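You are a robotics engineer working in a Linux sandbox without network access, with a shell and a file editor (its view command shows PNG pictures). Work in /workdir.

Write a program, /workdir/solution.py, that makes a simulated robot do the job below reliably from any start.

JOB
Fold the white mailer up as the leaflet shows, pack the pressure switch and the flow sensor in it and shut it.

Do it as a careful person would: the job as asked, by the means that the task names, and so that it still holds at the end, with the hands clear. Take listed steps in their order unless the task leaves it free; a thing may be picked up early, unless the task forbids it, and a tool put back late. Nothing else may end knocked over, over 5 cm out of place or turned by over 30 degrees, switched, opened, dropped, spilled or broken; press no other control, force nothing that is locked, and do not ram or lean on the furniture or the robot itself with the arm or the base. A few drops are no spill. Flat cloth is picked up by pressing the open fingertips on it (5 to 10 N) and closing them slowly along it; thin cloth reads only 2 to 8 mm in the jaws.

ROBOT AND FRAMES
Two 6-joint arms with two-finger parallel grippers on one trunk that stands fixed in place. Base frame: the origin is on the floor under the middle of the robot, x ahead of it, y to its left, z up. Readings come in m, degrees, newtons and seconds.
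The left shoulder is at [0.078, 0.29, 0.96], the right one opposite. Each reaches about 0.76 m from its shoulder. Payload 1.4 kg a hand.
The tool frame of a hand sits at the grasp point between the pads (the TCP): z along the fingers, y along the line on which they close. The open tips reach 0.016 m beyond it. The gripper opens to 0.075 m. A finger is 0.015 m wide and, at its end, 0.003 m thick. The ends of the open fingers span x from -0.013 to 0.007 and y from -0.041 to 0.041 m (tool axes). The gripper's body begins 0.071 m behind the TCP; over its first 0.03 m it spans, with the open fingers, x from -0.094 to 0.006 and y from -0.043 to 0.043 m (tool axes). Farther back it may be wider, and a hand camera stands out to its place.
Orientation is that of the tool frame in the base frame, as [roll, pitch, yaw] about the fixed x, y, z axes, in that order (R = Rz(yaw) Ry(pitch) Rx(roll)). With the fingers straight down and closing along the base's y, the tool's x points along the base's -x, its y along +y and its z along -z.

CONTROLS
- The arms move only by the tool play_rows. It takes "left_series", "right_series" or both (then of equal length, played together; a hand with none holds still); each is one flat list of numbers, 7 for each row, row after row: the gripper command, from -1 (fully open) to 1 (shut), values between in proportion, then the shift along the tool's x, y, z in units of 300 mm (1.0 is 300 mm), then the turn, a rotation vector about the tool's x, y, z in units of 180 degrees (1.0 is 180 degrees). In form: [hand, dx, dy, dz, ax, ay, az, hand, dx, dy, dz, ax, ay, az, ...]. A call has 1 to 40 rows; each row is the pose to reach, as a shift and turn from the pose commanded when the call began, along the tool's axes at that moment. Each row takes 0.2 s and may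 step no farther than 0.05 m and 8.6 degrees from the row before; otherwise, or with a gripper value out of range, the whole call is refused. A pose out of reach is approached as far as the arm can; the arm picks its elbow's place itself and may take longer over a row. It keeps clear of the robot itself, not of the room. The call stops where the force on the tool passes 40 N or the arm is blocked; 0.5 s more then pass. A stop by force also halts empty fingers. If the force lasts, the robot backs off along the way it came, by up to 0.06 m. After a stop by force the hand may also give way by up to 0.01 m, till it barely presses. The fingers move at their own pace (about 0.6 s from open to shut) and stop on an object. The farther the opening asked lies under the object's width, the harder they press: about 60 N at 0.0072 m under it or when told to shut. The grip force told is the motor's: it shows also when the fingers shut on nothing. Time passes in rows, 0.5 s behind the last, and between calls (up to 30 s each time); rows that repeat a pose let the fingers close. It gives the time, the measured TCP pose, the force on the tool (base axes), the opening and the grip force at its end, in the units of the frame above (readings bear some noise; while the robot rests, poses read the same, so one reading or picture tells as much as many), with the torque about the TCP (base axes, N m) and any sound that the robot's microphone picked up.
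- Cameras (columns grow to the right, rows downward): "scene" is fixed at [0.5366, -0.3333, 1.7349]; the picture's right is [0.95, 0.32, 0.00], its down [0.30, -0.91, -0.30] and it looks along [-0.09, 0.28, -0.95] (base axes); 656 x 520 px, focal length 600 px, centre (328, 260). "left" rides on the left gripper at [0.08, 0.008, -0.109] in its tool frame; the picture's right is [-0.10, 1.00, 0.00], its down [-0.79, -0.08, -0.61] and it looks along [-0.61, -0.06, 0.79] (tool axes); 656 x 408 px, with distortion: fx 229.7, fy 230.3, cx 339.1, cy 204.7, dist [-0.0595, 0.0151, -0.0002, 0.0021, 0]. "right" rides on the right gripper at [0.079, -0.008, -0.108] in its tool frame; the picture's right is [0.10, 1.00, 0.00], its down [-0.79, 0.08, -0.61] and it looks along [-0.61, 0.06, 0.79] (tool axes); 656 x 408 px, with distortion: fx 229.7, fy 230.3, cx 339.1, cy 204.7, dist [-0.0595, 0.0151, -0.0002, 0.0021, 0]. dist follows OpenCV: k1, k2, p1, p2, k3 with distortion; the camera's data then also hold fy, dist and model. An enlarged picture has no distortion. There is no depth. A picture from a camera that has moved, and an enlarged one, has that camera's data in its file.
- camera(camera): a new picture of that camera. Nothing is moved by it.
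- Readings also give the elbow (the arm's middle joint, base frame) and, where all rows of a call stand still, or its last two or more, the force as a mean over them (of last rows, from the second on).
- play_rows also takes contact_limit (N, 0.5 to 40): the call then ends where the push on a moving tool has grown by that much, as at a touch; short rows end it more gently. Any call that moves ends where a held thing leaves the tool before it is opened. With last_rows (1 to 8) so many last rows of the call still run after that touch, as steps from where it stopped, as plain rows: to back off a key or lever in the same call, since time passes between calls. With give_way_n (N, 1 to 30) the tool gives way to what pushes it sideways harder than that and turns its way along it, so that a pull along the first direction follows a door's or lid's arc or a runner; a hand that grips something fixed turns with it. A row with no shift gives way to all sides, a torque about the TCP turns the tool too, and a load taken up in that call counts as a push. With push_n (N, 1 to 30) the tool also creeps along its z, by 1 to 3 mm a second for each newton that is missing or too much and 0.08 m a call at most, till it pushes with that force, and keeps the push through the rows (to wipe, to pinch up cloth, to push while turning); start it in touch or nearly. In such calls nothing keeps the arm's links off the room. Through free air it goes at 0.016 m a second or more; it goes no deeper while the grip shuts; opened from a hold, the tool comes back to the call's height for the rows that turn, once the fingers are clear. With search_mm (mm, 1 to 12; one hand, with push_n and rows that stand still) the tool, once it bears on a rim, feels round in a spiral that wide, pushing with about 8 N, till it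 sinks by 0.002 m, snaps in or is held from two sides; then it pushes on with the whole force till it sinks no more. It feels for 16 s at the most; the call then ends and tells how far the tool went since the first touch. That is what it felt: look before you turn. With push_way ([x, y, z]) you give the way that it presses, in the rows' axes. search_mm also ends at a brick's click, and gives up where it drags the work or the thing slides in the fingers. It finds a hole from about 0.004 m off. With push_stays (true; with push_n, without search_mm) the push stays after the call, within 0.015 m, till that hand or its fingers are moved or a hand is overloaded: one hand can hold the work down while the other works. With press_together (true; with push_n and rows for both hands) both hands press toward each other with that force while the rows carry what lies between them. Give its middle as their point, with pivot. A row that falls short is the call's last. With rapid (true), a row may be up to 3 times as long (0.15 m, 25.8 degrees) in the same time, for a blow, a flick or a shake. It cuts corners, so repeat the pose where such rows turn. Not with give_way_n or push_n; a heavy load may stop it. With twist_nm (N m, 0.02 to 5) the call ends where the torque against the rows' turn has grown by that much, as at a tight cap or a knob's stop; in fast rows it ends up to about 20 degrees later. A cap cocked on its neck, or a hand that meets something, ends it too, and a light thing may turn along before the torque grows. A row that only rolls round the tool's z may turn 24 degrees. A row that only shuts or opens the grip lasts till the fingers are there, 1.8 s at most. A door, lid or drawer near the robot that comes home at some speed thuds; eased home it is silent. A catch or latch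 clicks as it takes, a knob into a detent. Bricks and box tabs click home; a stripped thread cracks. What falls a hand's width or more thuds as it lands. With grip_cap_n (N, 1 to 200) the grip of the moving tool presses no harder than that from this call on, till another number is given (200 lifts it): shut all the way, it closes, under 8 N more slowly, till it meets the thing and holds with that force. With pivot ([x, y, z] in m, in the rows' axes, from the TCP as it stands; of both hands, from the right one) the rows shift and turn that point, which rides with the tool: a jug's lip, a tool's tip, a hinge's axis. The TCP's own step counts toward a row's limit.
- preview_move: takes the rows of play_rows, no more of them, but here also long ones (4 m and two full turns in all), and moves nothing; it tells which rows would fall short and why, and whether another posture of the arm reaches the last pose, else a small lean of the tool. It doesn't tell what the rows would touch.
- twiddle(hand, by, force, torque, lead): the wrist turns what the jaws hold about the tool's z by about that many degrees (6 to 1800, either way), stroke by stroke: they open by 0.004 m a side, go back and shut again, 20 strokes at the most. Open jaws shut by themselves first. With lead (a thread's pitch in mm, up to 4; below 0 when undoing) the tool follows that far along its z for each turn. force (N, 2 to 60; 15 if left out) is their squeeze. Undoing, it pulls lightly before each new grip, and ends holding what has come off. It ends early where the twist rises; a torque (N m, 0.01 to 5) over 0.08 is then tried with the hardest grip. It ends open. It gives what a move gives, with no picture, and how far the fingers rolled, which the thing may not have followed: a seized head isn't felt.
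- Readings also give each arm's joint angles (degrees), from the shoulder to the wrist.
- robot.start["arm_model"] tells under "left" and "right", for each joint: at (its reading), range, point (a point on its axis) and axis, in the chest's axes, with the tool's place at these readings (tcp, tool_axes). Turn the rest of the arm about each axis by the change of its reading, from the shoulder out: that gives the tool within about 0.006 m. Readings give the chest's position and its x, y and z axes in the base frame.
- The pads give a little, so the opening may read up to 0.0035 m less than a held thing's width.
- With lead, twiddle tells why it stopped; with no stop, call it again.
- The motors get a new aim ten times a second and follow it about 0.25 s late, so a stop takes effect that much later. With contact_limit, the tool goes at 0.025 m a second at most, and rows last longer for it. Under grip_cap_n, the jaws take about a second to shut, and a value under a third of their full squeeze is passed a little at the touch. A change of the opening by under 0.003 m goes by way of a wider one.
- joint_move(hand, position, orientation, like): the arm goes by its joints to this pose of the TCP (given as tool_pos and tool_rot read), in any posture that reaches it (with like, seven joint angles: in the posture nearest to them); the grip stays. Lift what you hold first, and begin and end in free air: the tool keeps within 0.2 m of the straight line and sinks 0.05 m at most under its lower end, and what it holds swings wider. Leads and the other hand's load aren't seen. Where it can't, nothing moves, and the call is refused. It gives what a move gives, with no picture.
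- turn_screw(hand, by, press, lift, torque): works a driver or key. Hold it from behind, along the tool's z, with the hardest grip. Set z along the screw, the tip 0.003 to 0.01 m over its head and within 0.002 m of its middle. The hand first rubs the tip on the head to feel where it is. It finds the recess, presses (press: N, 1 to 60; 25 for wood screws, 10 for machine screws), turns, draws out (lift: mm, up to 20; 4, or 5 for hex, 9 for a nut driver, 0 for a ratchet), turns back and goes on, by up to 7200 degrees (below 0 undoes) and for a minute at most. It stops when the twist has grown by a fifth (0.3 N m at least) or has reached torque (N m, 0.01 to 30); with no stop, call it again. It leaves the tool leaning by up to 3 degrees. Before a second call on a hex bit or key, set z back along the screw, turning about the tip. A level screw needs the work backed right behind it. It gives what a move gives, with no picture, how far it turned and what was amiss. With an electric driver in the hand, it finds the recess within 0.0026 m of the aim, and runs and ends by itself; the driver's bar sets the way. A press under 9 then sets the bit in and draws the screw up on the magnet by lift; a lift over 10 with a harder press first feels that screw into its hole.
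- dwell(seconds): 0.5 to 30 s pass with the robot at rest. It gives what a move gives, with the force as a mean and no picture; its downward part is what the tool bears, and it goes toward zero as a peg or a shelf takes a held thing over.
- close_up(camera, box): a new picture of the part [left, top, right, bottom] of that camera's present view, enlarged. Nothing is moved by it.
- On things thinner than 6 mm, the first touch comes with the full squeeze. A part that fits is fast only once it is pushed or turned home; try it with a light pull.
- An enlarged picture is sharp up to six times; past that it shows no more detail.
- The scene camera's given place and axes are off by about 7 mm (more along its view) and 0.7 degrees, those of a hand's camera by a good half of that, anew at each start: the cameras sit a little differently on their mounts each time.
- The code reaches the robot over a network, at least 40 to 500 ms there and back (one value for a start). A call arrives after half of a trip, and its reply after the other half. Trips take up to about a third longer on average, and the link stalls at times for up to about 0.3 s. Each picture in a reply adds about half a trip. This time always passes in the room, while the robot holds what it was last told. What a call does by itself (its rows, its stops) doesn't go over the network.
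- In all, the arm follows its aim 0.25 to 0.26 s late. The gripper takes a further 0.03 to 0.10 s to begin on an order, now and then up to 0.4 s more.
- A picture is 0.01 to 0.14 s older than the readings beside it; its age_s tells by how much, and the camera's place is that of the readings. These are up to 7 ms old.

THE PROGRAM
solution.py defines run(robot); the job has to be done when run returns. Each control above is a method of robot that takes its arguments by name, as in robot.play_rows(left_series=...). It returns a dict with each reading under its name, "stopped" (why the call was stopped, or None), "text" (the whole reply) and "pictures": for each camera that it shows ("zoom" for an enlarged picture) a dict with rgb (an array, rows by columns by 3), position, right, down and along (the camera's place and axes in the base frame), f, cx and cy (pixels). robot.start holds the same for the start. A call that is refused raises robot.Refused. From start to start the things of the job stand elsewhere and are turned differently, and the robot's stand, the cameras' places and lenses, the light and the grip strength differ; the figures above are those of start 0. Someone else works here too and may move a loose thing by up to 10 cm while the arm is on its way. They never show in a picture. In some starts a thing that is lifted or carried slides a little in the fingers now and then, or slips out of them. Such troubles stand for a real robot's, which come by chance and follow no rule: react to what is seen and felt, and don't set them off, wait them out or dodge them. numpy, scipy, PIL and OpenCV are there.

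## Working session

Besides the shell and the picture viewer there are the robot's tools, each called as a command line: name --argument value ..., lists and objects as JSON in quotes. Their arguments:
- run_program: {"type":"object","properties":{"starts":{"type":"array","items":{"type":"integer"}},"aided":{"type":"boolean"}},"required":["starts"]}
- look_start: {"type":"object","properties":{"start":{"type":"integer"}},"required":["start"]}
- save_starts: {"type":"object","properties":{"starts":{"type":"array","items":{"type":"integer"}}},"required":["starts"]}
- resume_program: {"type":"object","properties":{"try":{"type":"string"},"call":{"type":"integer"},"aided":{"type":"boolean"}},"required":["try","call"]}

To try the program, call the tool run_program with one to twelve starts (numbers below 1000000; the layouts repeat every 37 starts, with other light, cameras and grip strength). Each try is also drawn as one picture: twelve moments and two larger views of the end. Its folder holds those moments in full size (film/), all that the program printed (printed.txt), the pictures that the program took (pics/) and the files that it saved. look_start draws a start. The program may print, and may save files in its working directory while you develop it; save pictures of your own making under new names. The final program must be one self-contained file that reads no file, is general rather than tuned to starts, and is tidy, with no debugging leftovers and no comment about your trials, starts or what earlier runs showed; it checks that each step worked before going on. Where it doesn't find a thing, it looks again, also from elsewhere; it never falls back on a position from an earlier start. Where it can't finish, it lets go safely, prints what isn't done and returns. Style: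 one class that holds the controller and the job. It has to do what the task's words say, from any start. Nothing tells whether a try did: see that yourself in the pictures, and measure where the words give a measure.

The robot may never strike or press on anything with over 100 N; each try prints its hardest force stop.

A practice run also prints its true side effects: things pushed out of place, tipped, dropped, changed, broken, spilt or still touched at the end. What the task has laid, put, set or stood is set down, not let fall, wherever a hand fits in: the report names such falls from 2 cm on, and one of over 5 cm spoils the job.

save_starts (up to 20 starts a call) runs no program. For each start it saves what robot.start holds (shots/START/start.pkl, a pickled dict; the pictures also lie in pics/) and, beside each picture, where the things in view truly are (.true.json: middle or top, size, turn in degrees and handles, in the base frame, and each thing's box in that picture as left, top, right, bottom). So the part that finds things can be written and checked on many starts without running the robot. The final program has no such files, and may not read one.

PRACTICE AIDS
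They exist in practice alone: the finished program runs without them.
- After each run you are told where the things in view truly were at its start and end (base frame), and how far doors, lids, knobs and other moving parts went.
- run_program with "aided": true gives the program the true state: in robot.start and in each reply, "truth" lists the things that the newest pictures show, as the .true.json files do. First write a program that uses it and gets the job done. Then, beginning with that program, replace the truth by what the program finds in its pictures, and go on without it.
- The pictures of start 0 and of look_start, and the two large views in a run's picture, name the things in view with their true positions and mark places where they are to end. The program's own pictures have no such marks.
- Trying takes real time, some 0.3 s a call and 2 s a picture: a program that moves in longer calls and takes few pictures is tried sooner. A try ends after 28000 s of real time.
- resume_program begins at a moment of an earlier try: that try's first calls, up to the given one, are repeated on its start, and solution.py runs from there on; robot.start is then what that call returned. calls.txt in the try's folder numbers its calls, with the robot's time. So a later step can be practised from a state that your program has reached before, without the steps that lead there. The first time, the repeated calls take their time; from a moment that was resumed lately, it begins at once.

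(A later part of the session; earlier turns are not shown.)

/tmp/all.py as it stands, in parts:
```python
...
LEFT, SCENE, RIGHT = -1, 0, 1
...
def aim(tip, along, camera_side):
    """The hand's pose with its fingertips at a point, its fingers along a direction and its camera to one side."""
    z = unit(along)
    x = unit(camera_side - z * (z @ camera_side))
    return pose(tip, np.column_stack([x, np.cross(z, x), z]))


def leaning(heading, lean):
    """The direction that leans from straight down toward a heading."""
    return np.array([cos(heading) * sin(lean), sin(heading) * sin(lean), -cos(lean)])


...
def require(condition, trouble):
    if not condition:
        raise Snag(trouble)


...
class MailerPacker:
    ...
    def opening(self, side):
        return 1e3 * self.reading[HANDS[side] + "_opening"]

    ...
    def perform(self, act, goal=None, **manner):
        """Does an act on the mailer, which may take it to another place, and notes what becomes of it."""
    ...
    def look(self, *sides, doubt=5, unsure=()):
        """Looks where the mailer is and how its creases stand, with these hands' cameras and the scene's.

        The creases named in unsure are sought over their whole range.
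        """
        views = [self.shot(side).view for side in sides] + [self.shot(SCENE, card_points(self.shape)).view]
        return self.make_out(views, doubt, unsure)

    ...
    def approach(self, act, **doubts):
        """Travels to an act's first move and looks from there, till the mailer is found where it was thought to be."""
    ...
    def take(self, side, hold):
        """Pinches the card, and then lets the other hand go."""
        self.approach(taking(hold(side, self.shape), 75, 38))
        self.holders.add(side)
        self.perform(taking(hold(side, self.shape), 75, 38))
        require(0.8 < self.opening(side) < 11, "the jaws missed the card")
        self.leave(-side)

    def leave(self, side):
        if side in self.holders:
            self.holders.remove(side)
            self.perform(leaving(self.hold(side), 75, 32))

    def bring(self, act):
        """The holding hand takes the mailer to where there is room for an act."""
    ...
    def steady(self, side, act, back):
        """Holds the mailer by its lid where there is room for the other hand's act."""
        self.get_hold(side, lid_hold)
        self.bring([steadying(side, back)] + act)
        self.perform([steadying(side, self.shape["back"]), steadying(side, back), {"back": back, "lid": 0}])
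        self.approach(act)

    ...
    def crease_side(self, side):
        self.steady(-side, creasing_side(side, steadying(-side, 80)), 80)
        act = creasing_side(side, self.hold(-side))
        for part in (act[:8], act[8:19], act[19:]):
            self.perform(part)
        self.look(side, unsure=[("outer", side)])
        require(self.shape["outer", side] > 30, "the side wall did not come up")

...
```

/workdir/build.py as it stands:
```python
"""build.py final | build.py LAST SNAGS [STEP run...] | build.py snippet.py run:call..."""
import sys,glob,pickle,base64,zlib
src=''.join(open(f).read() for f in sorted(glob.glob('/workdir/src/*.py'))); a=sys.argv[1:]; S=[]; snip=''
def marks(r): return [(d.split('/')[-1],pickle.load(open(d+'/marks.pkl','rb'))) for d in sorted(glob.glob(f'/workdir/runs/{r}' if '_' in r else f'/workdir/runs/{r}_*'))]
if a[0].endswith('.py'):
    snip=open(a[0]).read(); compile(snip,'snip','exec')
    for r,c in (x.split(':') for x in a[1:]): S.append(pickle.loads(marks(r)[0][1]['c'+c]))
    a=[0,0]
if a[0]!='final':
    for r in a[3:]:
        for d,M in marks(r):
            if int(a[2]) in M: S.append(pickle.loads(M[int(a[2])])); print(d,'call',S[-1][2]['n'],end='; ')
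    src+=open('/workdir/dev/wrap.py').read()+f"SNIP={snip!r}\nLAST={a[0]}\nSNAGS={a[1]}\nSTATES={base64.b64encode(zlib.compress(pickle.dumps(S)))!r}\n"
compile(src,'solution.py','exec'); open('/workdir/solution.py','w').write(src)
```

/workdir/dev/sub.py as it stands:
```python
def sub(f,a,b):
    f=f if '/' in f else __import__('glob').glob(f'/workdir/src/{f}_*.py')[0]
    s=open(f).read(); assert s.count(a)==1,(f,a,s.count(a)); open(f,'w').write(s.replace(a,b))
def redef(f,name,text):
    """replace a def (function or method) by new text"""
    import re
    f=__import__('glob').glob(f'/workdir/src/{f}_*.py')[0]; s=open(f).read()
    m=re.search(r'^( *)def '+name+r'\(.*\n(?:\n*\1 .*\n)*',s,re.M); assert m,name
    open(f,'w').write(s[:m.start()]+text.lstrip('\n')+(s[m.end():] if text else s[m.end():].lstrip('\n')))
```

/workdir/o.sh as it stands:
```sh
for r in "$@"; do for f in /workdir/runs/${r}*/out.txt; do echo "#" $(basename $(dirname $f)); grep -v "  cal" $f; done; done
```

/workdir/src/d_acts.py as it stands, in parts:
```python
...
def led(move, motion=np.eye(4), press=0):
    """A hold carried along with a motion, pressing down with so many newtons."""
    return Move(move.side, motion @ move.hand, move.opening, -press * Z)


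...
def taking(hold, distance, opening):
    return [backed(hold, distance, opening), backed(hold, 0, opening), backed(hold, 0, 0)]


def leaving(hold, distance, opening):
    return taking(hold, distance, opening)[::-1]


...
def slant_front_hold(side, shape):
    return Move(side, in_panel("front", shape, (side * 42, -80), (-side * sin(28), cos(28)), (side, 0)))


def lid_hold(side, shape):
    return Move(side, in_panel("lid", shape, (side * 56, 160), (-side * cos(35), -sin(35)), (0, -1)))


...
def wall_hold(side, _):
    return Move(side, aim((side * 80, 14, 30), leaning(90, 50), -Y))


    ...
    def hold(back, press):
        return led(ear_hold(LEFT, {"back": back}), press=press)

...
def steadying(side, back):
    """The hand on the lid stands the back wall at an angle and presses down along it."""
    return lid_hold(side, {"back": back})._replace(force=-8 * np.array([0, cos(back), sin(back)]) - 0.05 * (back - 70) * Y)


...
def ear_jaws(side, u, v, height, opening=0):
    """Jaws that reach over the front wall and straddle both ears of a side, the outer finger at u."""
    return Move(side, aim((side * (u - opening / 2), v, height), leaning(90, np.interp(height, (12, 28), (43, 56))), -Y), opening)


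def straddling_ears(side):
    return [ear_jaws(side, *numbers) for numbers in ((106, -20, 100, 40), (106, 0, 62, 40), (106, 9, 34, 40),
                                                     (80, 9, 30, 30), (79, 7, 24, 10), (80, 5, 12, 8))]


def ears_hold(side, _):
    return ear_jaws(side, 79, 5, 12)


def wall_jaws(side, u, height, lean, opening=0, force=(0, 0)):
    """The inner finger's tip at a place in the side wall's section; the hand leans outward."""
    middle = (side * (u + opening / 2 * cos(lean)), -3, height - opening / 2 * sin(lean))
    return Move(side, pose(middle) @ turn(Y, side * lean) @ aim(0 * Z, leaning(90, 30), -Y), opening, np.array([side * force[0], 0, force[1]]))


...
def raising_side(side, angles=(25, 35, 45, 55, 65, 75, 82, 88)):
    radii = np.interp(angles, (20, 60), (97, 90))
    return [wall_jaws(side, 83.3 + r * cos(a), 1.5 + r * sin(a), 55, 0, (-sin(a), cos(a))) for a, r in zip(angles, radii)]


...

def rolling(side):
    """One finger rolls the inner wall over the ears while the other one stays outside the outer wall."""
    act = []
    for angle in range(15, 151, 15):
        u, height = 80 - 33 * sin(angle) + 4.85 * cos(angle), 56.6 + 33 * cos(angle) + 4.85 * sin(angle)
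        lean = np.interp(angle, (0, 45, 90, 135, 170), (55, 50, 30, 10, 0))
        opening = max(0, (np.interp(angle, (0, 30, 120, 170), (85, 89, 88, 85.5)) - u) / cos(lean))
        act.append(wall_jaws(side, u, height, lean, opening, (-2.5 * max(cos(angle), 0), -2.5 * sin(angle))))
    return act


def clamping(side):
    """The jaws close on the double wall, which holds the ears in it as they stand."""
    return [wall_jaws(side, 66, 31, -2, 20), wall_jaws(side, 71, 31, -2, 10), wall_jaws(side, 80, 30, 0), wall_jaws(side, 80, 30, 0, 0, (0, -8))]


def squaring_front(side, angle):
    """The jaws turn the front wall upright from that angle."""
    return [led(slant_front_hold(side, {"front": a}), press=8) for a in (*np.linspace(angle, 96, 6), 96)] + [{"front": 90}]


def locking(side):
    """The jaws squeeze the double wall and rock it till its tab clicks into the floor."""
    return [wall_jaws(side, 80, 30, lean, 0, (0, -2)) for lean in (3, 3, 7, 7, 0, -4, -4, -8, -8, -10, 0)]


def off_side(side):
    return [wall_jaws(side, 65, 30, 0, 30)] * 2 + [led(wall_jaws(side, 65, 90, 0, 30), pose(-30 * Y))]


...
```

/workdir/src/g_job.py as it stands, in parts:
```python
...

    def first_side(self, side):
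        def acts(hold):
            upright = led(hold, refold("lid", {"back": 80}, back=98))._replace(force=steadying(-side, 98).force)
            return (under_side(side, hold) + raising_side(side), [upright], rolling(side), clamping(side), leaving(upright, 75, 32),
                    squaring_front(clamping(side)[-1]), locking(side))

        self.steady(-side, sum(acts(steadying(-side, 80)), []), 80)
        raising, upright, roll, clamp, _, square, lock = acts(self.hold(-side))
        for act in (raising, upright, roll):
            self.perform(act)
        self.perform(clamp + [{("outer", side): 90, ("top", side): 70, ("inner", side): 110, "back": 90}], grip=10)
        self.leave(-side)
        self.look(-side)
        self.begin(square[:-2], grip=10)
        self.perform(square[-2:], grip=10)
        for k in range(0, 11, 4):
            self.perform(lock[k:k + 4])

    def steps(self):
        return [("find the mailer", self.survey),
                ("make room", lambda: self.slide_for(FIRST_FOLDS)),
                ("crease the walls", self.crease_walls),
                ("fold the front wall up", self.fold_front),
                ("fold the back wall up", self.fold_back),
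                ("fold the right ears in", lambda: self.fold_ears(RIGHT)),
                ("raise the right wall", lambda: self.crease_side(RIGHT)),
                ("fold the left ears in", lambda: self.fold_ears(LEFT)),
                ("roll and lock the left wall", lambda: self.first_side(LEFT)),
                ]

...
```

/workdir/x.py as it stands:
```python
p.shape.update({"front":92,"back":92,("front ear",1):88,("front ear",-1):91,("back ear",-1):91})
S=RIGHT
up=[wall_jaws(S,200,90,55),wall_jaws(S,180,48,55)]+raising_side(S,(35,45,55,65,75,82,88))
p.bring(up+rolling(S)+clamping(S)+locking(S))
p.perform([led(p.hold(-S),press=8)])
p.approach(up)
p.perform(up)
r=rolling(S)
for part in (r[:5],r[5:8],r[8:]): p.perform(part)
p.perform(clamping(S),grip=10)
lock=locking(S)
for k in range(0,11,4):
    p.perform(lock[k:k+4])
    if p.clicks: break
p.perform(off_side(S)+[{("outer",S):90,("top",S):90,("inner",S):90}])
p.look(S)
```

resume_program --try "078_start3" --call 175 --aided true

```text
start 3: the program ran to its end; ended at 410 s after 9 calls; force stops 1, the hardest at 40 N; side effects: mailer left front ear is still touched; mailer left back ear is still touched; mailer right inner is still touched; picture: runs/079_start3/film.png
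truly, at the start (base frame, m): white mailer middle [0.473, -0.019, 0.741], turned 45.0 degrees; pressure switch middle [0.598, -0.169, 0.754], turned 173.0 degrees; white mailer inside top [0.47, -0.017, 0.743], turned 45.0 degrees; flow sensor middle [0.579, -0.257, 0.754], turned 163.0 degrees; mailer leaflet middle [0.592, 0.355, 0.873], turned -39.0 degrees; white mailer right lid wing middle [0.426, 0.156, 0.741], turned to 0.0 degrees (shut 90.0, open 0.0); white mailer tuck flap middle [0.31, 0.142, 0.741], turned to -0.0 degrees (shut 90.0, open 0.0); white mailer lid middle [0.362, 0.091, 0.741], turned to -0.0 degrees (shut 90.0, open 0.0); white mailer right back ear middle [0.49, 0.108, 0.741], turned to 0.0 degrees (shut 90.0, open 0.0)
truly, at the end (base frame, m): white mailer middle [0.555, 0.096, 0.742], turned -75.0 degrees; pressure switch middle [0.598, -0.169, 0.754], turned 173.0 degrees; white mailer inside top [0.559, 0.097, 0.744], turned -75.0 degrees; flow sensor middle [0.579, -0.257, 0.754], turned 163.0 degrees; white mailer left outer wall middle [0.528, 0.195, 0.762], turned to 45.1 degrees (shut 90.0, open 0.0); white mailer left front ear middle [0.507, 0.165, 0.767], turned to 91.5 degrees (shut 90.0, open 0.0); white mailer left back ear middle [0.561, 0.18, 0.768], turned to 91.2 degrees (shut 90.0, open 0.0); white mailer right inner wall middle [0.585, -0.015, 0.825], turned to 2.5 degrees (shut 90.0, open 0.0); white mailer right wall top middle [0.583, -0.006, 0.796], turned to 3.4 degrees (shut 90.0, open 0.0); white mailer left wall top middle [0.522, 0.215, 0.785], turned to 14.3 degrees (shut 90.0, open 0.0); white mailer right outer wall middle [0.58, 0.005, 0.767], turned to 67.5 degrees (shut 90.0, open 0.0); white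 mailer left inner wall middle [0.518, 0.23, 0.811], turned to 1.3 degrees (shut 90.0, open 0.0); white mailer right front ear middle [0.549, 0.011, 0.767], turned to 88.6 degrees (shut 90.0, open 0.0); white mailer front wall middle [0.507, 0.083, 0.769], turned to 92.4 degrees (shut 90.0, open 0.0); white mailer right lid wing middle [0.625, 0.019, 0.848], turned to 1.9 degrees (shut 90.0, open 0.0); white mailer right back ear middle [0.603, 0.026, 0.767], turned to 88.6 degrees (shut 90.0, open 0.0)
truly, parts that move: white mailer right lid wing turns from 90 (shut) to 0 (open) degrees: 0 at the start, 0 to 3.5 on the way, 1.9 at the end; white mailer tuck flap turns from 90 (shut) to 0 (open) degrees: -0 at the start, -0 to 0.3 on the way, 0.3 at the end; white mailer lid turns from 90 (shut) to 0 (open) degrees: -0 at the start, -0 to 6.4 on the way, 0.9 at the end; white mailer right back ear turns from 90 (shut) to 0 (open) degrees: 0 at the start, 0 to 89.1 on the way, 88.6 at the end; white mailer left inner wall turns from 90 (shut) to 0 (open) degrees: 1.4 at the start, 1.3 to 1.4 on the way, 1.3 at the end; white mailer left wall top turns from 90 (shut) to 0 (open) degrees: 14.5 at the start, 14.3 to 14.5 on the way, 14.3 at the end; white mailer back wall turns from 90 (shut) to 0 (open) degrees: 76.8 at the start, 76.8 to 92.8 on the way, 92.4 at the end; white mailer right inner wall turns from 90 (shut) to 0 (open) degrees: 1.3 at the start, -9.6 to 2.5 on the way, 2.5 at the end
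```

```bash
cd /workdir && sh o.sh 079
```

```text
# 079_start3
   station 540,64,-82 1.8 from 362,-29,-106
177 bring: L(-76 5 12)-0-2+0 o2.2 F1 box(6, -5, -1, 0)
178 <module>: L(-76 5 12)-1-3-3 o2.2 F9 box(6, -4, 0, 0)
181 approach: box(0, -3, 1, 0) LOOK 0.90/695 topL~5(14) inL~5(1) topR~5(13) inR~5(1)
182 <module>: R(86 -3 91)+10+4-9 o0.0 F8 box(-10, 2, 1, 0) beR=89 outR=79 topR=-11 inR=-10 back?
183 <module>: R(69 -3 55)+33+21-0 o50.6 F25 box(-32, 10, 7, 0) wingR=4 topR=-13 inR=-8 back?
   ! 184 stopped stopped in row 3 (right hand): the force on the tool passed 
184 <module>: L(-113 8 12)+0+0+0 o2.6 F7 R(111 30 59)+0+0+0 o40.8 F7 box(-34, 14, 8, 1) outR=75 topR=-7 inR=-4 back? SNAG stopped in row 3 (right hand): the force on the tool passed its limit at 40 N (the readings are from after the stop); the commanded pose is now the measured one
== end t=410 cpu=5
```

```bash
cd /workdir && python3 - <<'E'
exec(open('dev/sub.py').read())
redef('d','ears_hold','')
redef('d','straddling_ears','''
def pinching_ears(side):
    """The other hand stands the back wall upright for the pinch, and then bends the lid out of the side panels' way."""
    jaws = [ear_jaws(side, *numbers) for numbers in ((106, -20, 100, 40), (106, 0, 62, 40), (106, 8, 34, 40), (80, 8, 30, 30),
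                                                     (79, 6, 24, 10), (80, 4, 12, 8), (79, 4, 12), (79, 4, 12))]
    return (jaws[:4] + [steadying(-side, 96)] + jaws[4:] + [led(jaws[-1], press=3)]
            + [lid_hold(-side, {"back": 92, "lid": lid}) for lid in (0, -12, -24, -24, -10)]
            + [{"back": 92, "lid": -9, ("front ear", side): 92, ("back ear", side): 92, ("back ear", -side): 88}])
''')
sub('d','''96)] + [{"front": 90}]''','''96)] + [{"front": 92, ("front ear", side): 88}]''')
sub('d','def rolling(side):','''def standing_side(side):
    """Stands a side panel upright that has been creased before."""
    return [wall_jaws(side, 200, 90, 55), wall_jaws(side, 180, 48, 55)] + raising_side(side)[1:]


def rolling(side):''')
redef('g','first_side','''
    def square_up(self, side):
        """Gets both ears of a side into that hand's jaws, with the front and back walls upright."""
        def turning():
            return taking(slant_front_hold(-side, self.shape), 75, 38) + squaring_front(-side, self.shape["front"])

        self.steady(-side, pinching_ears(side) + turning(), 84)
        self.perform(pinching_ears(side))
        require(0.8 < self.opening(side) < 5, "the jaws missed the ears")
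        self.holders.add(side)
        self.perform([self.hold(side)] * 2, grip=4)
        self.leave(-side)
        self.approach(turning(), unsure=["front"])
        self.perform(turning())
        self.perform([self.hold(side)] * 3)
        self.perform(leaving(slant_front_hold(-side, self.shape), 75, 32))
        self.look(-side, unsure=["front", "back"])
        require(min(self.shape["front"], self.shape["back"]) > 84, "the walls do not stay upright")

    def lock_side(self, side):
        self.bring(standing_side(side) + rolling(side) + clamping(side) + locking(side))
        self.perform([led(self.hold(-side), press=8)])
        self.approach(standing_side(side))
        clicks = self.clicks
        for act in (standing_side(side), rolling(side)[:5], rolling(side)[5:]):
            self.perform(act)
        self.perform(clamping(side), grip=10)
        for k in range(0, 11, 4):
            if self.clicks == clicks:
                self.perform(locking(side)[k:k + 4])
        self.perform(off_side(side) + [{("outer", side): 90, ("top", side): 90, ("inner", side): 90}])
        self.look(side, unsure=[("outer", side)])
        require(self.shape["outer", side] > 80, "the side wall did not lock")

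    def first_side(self):
        self.square_up(LEFT)
        self.lock_side(RIGHT)

    def second_side(self):
        self.take(RIGHT, wall_hold)
        self.lock_side(LEFT)
''')
sub('g','''("roll and lock the left wall", lambda: self.first_side(LEFT)),''','''("raise the left wall", lambda: self.crease_side(LEFT)),
                ("roll and lock the right wall", self.first_side),
                ("roll and lock the left wall", self.second_side),''')
sub('d','aim((side * 80, 14, 30), leaning(90, 50), -Y)','aim((side * 80, 6, 30), leaning(90, 40), -Y)')
E
echo "p.first_side(); p.second_side()" > x.py; python3 build.py x.py 071:158
```

```text
(no output)
```

resume_program --try "071_start3" --call 158 --aided true

```text
start 3: the program ran to its end; ended at 425 s after 35 calls; force stops 0; side effects: mailer right front ear is still touched; mailer left front ear is still touched; mailer left back ear is still touched; mailer right inner is still touched; picture: runs/080_start3/film.png
truly, at the start (base frame, m): white mailer middle [0.473, -0.019, 0.741], turned 45.0 degrees; pressure switch middle [0.598, -0.169, 0.754], turned 173.0 degrees; white mailer inside top [0.47, -0.017, 0.743], turned 45.0 degrees; flow sensor middle [0.579, -0.257, 0.754], turned 163.0 degrees; mailer leaflet middle [0.592, 0.355, 0.873], turned -39.0 degrees; white mailer right lid wing middle [0.426, 0.156, 0.741], turned to 0.0 degrees (shut 90.0, open 0.0); white mailer tuck flap middle [0.31, 0.142, 0.741], turned to -0.0 degrees (shut 90.0, open 0.0); white mailer lid middle [0.362, 0.091, 0.741], turned to -0.0 degrees (shut 90.0, open 0.0); white mailer right back ear middle [0.49, 0.108, 0.741], turned to 0.0 degrees (shut 90.0, open 0.0)
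truly, at the end (base frame, m): white mailer middle [0.51, 0.053, 0.741], turned -78.0 degrees; pressure switch middle [0.598, -0.169, 0.754], turned 173.0 degrees; flow sensor middle [0.579, -0.257, 0.754], turned 163.0 degrees; white mailer left outer wall middle [0.488, 0.153, 0.762], turned to 46.4 degrees (shut 90.0, open 0.0); white mailer left front ear middle [0.465, 0.126, 0.767], turned to 88.4 degrees (shut 90.0, open 0.0); white mailer right front ear middle [0.499, -0.032, 0.767], turned to 87.5 degrees (shut 90.0, open 0.0); white mailer left back ear middle [0.521, 0.138, 0.767], turned to 89.1 degrees (shut 90.0, open 0.0); white mailer right inner wall middle [0.533, -0.057, 0.769], turned to 109.9 degrees (shut 90.0, open 0.0); white mailer right back ear middle [0.554, -0.02, 0.767], turned to 87.5 degrees (shut 90.0, open 0.0); white mailer left wall top middle [0.484, 0.174, 0.784], turned to 14.3 degrees (shut 90.0, open 0.0); white mailer right outer wall middle [0.532, -0.054, 0.75], turned to 17.8 degrees (shut 90.0, open 0.0); white mailer right wall top middle [0.538, -0.081, 0.761], turned to 42.9 degrees (shut 90.0, open 0.0); white mailer left inner wall middle [0.481, 0.187, 0.811], turned to 1.3 degrees (shut 90.0, open 0.0); white mailer right lid wing middle [0.582, -0.025, 0.847], turned to -1.4 degrees (shut 90.0, open 0.0); white mailer front wall middle [0.46, 0.043, 0.769], turned to 91.8 degrees (shut 90.0, open 0.0); white mailer back wall middle [0.559, 0.064, 0.769], turned to 91.7 degrees (shut 90.0, open 0.0)
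truly, parts that move: white mailer right lid wing turns from 90 (shut) to 0 (open) degrees: 0 at the start, -4.8 to 0.4 on the way, -1.4 at the end; white mailer tuck flap turns from 90 (shut) to 0 (open) degrees: -0 at the start, -0 to 0.3 on the way, 0.3 at the end; white mailer lid turns from 90 (shut) to 0 (open) degrees: -0 at the start, -9.8 to 2.2 on the way, -6.4 at the end; white mailer right back ear turns from 90 (shut) to 0 (open) degrees: 0 at the start, 0 to 90.2 on the way, 87.5 at the end; white mailer left inner wall turns from 90 (shut) to 0 (open) degrees: 1.4 at the start, 1.3 to 1.4 on the way, 1.3 at the end; white mailer left wall top turns from 90 (shut) to 0 (open) degrees: 14.5 at the start, 14.3 to 14.5 on the way, 14.3 at the end; white mailer back wall turns from 90 (shut) to 0 (open) degrees: 76.8 at the start, 76.8 to 92.8 on the way, 91.7 at the end; white mailer right inner wall turns from 90 (shut) to 0 (open) degrees: 1.3 at the start, 1.3 to 127.6 on the way, 109.9 at the end
```

```bash
cd /workdir && sh o.sh 080
```

```text
# 080_start3
159 steady: R(56 63 109)+1-1+0 o1.9 F11 box(0, -3, 1, 0) back=81 front?
162 approach: box(2, 1, 1, 0) feL=74 beL=78 front? LOOK 0.83/696 topL~5(14) inL~5(1) topR~5 inR~5(1)
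163 square_up: L(-79 4 12)-2+5+4 o1.9 F5 R(56 57 109)-1+4+3 o2.2 F5 box(-1, 5, 1, 1) back=92 lid=-9 beR=88 feL=92 beL=92
164 square_up: L(-79 4 12)-0+4+4 o2.6 F5 box(-1, 5, 1, 0)
165 leave: R(117 63 152)+1+1-2 o32.2 F2 box(0, 5, 1, 0) lid=-7
168 approach: box(2, 2, 0, 0) LOOK 0.87/822 topL~5(14) inL~5(1) topR~5(13) inR~5(1)
169 square_up: R(42 -49 30)+1-1+0 o2.6 F15 box(0, 0, 1, 0) front=93 feR=88
170 square_up: L(-77 1 12)-2+1+0 o2.2 F4
171 square_up: R(77 -48 96)+1+0-2 o31.7 F1
173 square_up: box(1, 0, 0, 0) LOOK 0.69/340 front~97(93) back~109(93) beL~95(90) topL~5(14) inL~5(1) topR~5(13) inR~5(1)
   station 500,52,-82 1.6 from 367,-30,-104
175 bring: L(-76 2 12)-0-0+1 o2.2 F2 box(6, -6, -1, 0) feL=90
176 lock_side: L(-76 2 12)+0-2-1 o2.2 F6
179 approach: box(-1, -3, 0, 0) LOOK 0.91/715 topL~5(14) inL~5(1) topR~5(13) inR~5(1)
180 lock_side: R(86 -3 91)-1-2-2 o0.0 F2 wingR=-3 outR=84 topR=17 inR=4 back?
181 lock_side: R(69 -3 55)-3+1+2 o49.0 F3 box(-3, -2, 0, 0) wingR=-5 outR=88 topR=41 inR=40 back?
182 lock_side: R(73 -3 29)-4+6+4 o26.2 F5 box(-4, -2, 0, 0) beR=90 wingR=-1 outR=90 topR=38 inR=110 feR=90 back?
183 lock_side: R(80 -3 30)-4+4+0 o13.2 F6 box(-3, -2, 0, 0) topR=42 inR=128 back?
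184 lock_side: R(80 -3 30)+0+5+2 o9.6 F8 box(-1, -2, 0, 0) topR=48 back?
185 lock_side: R(80 -3 30)-4+4+4 o9.1 F10 box(-2, -2, 0, 1) topR=57 inR=122 back?
186 lock_side: R(80 -3 30)-1+4+1 o8.2 F6 box(-2, -2, 0, 0) back?
187 lock_side: R(80 -33 90)-1+1+0 o30.0 F4 box(-1, -3, -1, 0) outR=50 topR=29 inR=72 feR=88
189 lock_side: box(1, -1, 0, 0) beR=88 LOOK 0.77/378 topL~5(14) inL~5(1) outR~95(50) topR~89(29) inR~90(72)
192 approach: box(1, -2, 0, 0) LOOK 0.76/372 topL~5(14) inL~5(1) outR~97(50) topR~90(29) inR~90(72)
193 take: R(80 6 30)-2+10+10 o0.0 F4 box(-3, 8, 6, 0) beL=89 outR=18 topR=43 inR=110
193 <module>: L(-81 4 12)-3-0-0 o2.2 F8 R(80 6 30)-2+10+10 o0.0 F4 SNAG the jaws missed the card
== end t=425 cpu=8
```

```bash
cd /workdir && cat > x.py <<'E'
S=RIGHT
p.perform([led(p.hold(-S),press=3)]*3,grip=3)
c=clamping(S)
p.perform(c[:2],grip=10);p.perform(c[2:],grip=10)
lock=locking(S)
for k in list(range(0,11,2))*2:
    p.perform(lock[k:k+2])
    if p.clicks: break
E
python3 build.py x.py 080:182
```

```text
(no output)
```

resume_program --try "080_start3" --call 182 --aided true

```text
start 3: the program ran to its end; ended at 430 s after 15 calls; force stops 0; side effects: mailer left front ear is still touched; mailer left back ear is still touched; mailer right side is still touched; mailer right inner is still touched; mailer left side is still touched; picture: runs/081_start3/film.png
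truly, at the start (base frame, m): white mailer middle [0.473, -0.019, 0.741], turned 45.0 degrees; pressure switch middle [0.598, -0.169, 0.754], turned 173.0 degrees; white mailer inside top [0.47, -0.017, 0.743], turned 45.0 degrees; flow sensor middle [0.579, -0.257, 0.754], turned 163.0 degrees; mailer leaflet middle [0.592, 0.355, 0.873], turned -39.0 degrees; white mailer right lid wing middle [0.426, 0.156, 0.741], turned to 0.0 degrees (shut 90.0, open 0.0); white mailer tuck flap middle [0.31, 0.142, 0.741], turned to -0.0 degrees (shut 90.0, open 0.0); white mailer lid middle [0.362, 0.091, 0.741], turned to -0.0 degrees (shut 90.0, open 0.0); white mailer right back ear middle [0.49, 0.108, 0.741], turned to 0.0 degrees (shut 90.0, open 0.0)
truly, at the end (base frame, m): white mailer middle [0.5, 0.052, 0.742], turned -84.0 degrees; pressure switch middle [0.598, -0.169, 0.754], turned 173.0 degrees; white mailer inside top [0.504, 0.053, 0.743], turned -84.0 degrees; flow sensor middle [0.579, -0.257, 0.754], turned 163.0 degrees; white mailer right inner wall middle [0.508, -0.024, 0.773], turned to 121.2 degrees (shut 90.0, open 0.0); white mailer right outer wall middle [0.509, -0.03, 0.769], turned to 90.5 degrees (shut 90.0, open 0.0); white mailer right wall top middle [0.509, -0.027, 0.798], turned to 58.2 degrees (shut 90.0, open 0.0); white mailer left outer wall middle [0.488, 0.154, 0.762], turned to 45.0 degrees (shut 90.0, open 0.0); white mailer left front ear middle [0.463, 0.128, 0.767], turned to 91.0 degrees (shut 90.0, open 0.0); white mailer right front ear middle [0.48, -0.031, 0.767], turned to 89.9 degrees (shut 90.0, open 0.0); white mailer left back ear middle [0.519, 0.134, 0.767], turned to 90.7 degrees (shut 90.0, open 0.0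); white mailer right back ear middle [0.537, -0.024, 0.767], turned to 89.9 degrees (shut 90.0, open 0.0); white mailer left wall top middle [0.486, 0.175, 0.784], turned to 14.3 degrees (shut 90.0, open 0.0); white mailer left inner wall middle [0.484, 0.19, 0.81], turned to 1.3 degrees (shut 90.0, open 0.0); white mailer right lid wing middle [0.565, -0.033, 0.847], turned to -1.4 degrees (shut 90.0, open 0.0); white mailer front wall middle [0.449, 0.046, 0.769], turned to 91.6 degrees (shut 90.0, open 0.0)
truly, parts that move: white mailer right lid wing turns from 90 (shut) to 0 (open) degrees: 0 at the start, -4.8 to 0.4 on the way, -1.4 at the end; white mailer tuck flap turns from 90 (shut) to 0 (open) degrees: -0 at the start, -0 to 0.3 on the way, 0.3 at the end; white mailer lid turns from 90 (shut) to 0 (open) degrees: -0 at the start, -9.8 to 2.2 on the way, -6.4 at the end; white mailer right back ear turns from 90 (shut) to 0 (open) degrees: 0 at the start, 0 to 90.2 on the way, 89.9 at the end; white mailer left inner wall turns from 90 (shut) to 0 (open) degrees: 1.4 at the start, 1.3 to 1.4 on the way, 1.3 at the end; white mailer left wall top turns from 90 (shut) to 0 (open) degrees: 14.5 at the start, 14.3 to 14.5 on the way, 14.3 at the end; white mailer back wall turns from 90 (shut) to 0 (open) degrees: 76.8 at the start, 76.8 to 92.8 on the way, 92.8 at the end; white mailer right inner wall turns from 90 (shut) to 0 (open) degrees: 1.3 at the start, 1.3 to 129.5 on the way, 121.2 at the end
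```

```bash
cd /workdir && sh o.sh 081
```

```text
# 081_start3
183 <module>: L(-83 3 12)-1+0+0 o2.9 F6 back?
184 <module>: R(76 -3 31)-2+4+2 o14.9 F3 inR=130 back?
185 <module>: R(80 -3 30)-4+3+1 o13.2 F7 topR=42 back?
186 <module>: R(80 -3 30)-1+5+1 o8.9 F5 box(-2, -2, 0, 0) topR=50 inR=127 back?
187 <module>: R(80 -3 30)+4+5+1 o9.1 F7 box(3, 0, -1, 1) beL=88 topR=52 back?
188 <module>: R(80 -3 30)-3+4+3 o8.2 F8 box(-2, -2, 0, 1) topR=57 inR=122 back?
189 <module>: R(80 -3 30)-8+5+4 o8.6 F11 box(-5, -1, 0, 2) feL=93 beL=93 back?
190 <module>: R(80 -3 30)-9+5+6 o9.1 F10 box(-6, 1, 1, 2) topR=59 inR=120 back?
191 <module>: R(80 -3 30)-2+3+1 o8.2 F7 box(-3, -3, -1, 0) feL=90 beL=90 back?
192 <module>: R(80 -3 30)+2+2+0 o8.2 F4 box(0, -3, -1, 1) outL=46 back?
193 <module>: R(80 -3 30)+4+3+1 o8.6 F7 box(2, -1, -2, 2) topR=57 inR=122 back?
194 <module>: R(80 -3 30)-5+1+2 o8.2 F6 box(-3, -4, 0, 1) topR=59 back?
195 <module>: R(80 -3 30)-9+3+4 o8.6 F11 box(-7, -2, 1, 2) feL=92 beL=93 inR=120 back?
196 <module>: R(80 -3 30)-9+3+4 o9.1 F11 box(-8, -2, 1, 2) topR=61 back?
197 <module>: R(80 -3 30)-4+2+1 o8.2 F6 box(-5, -4, -1, 0) beL=91 topR=58 back?
== end t=429 cpu=1
```

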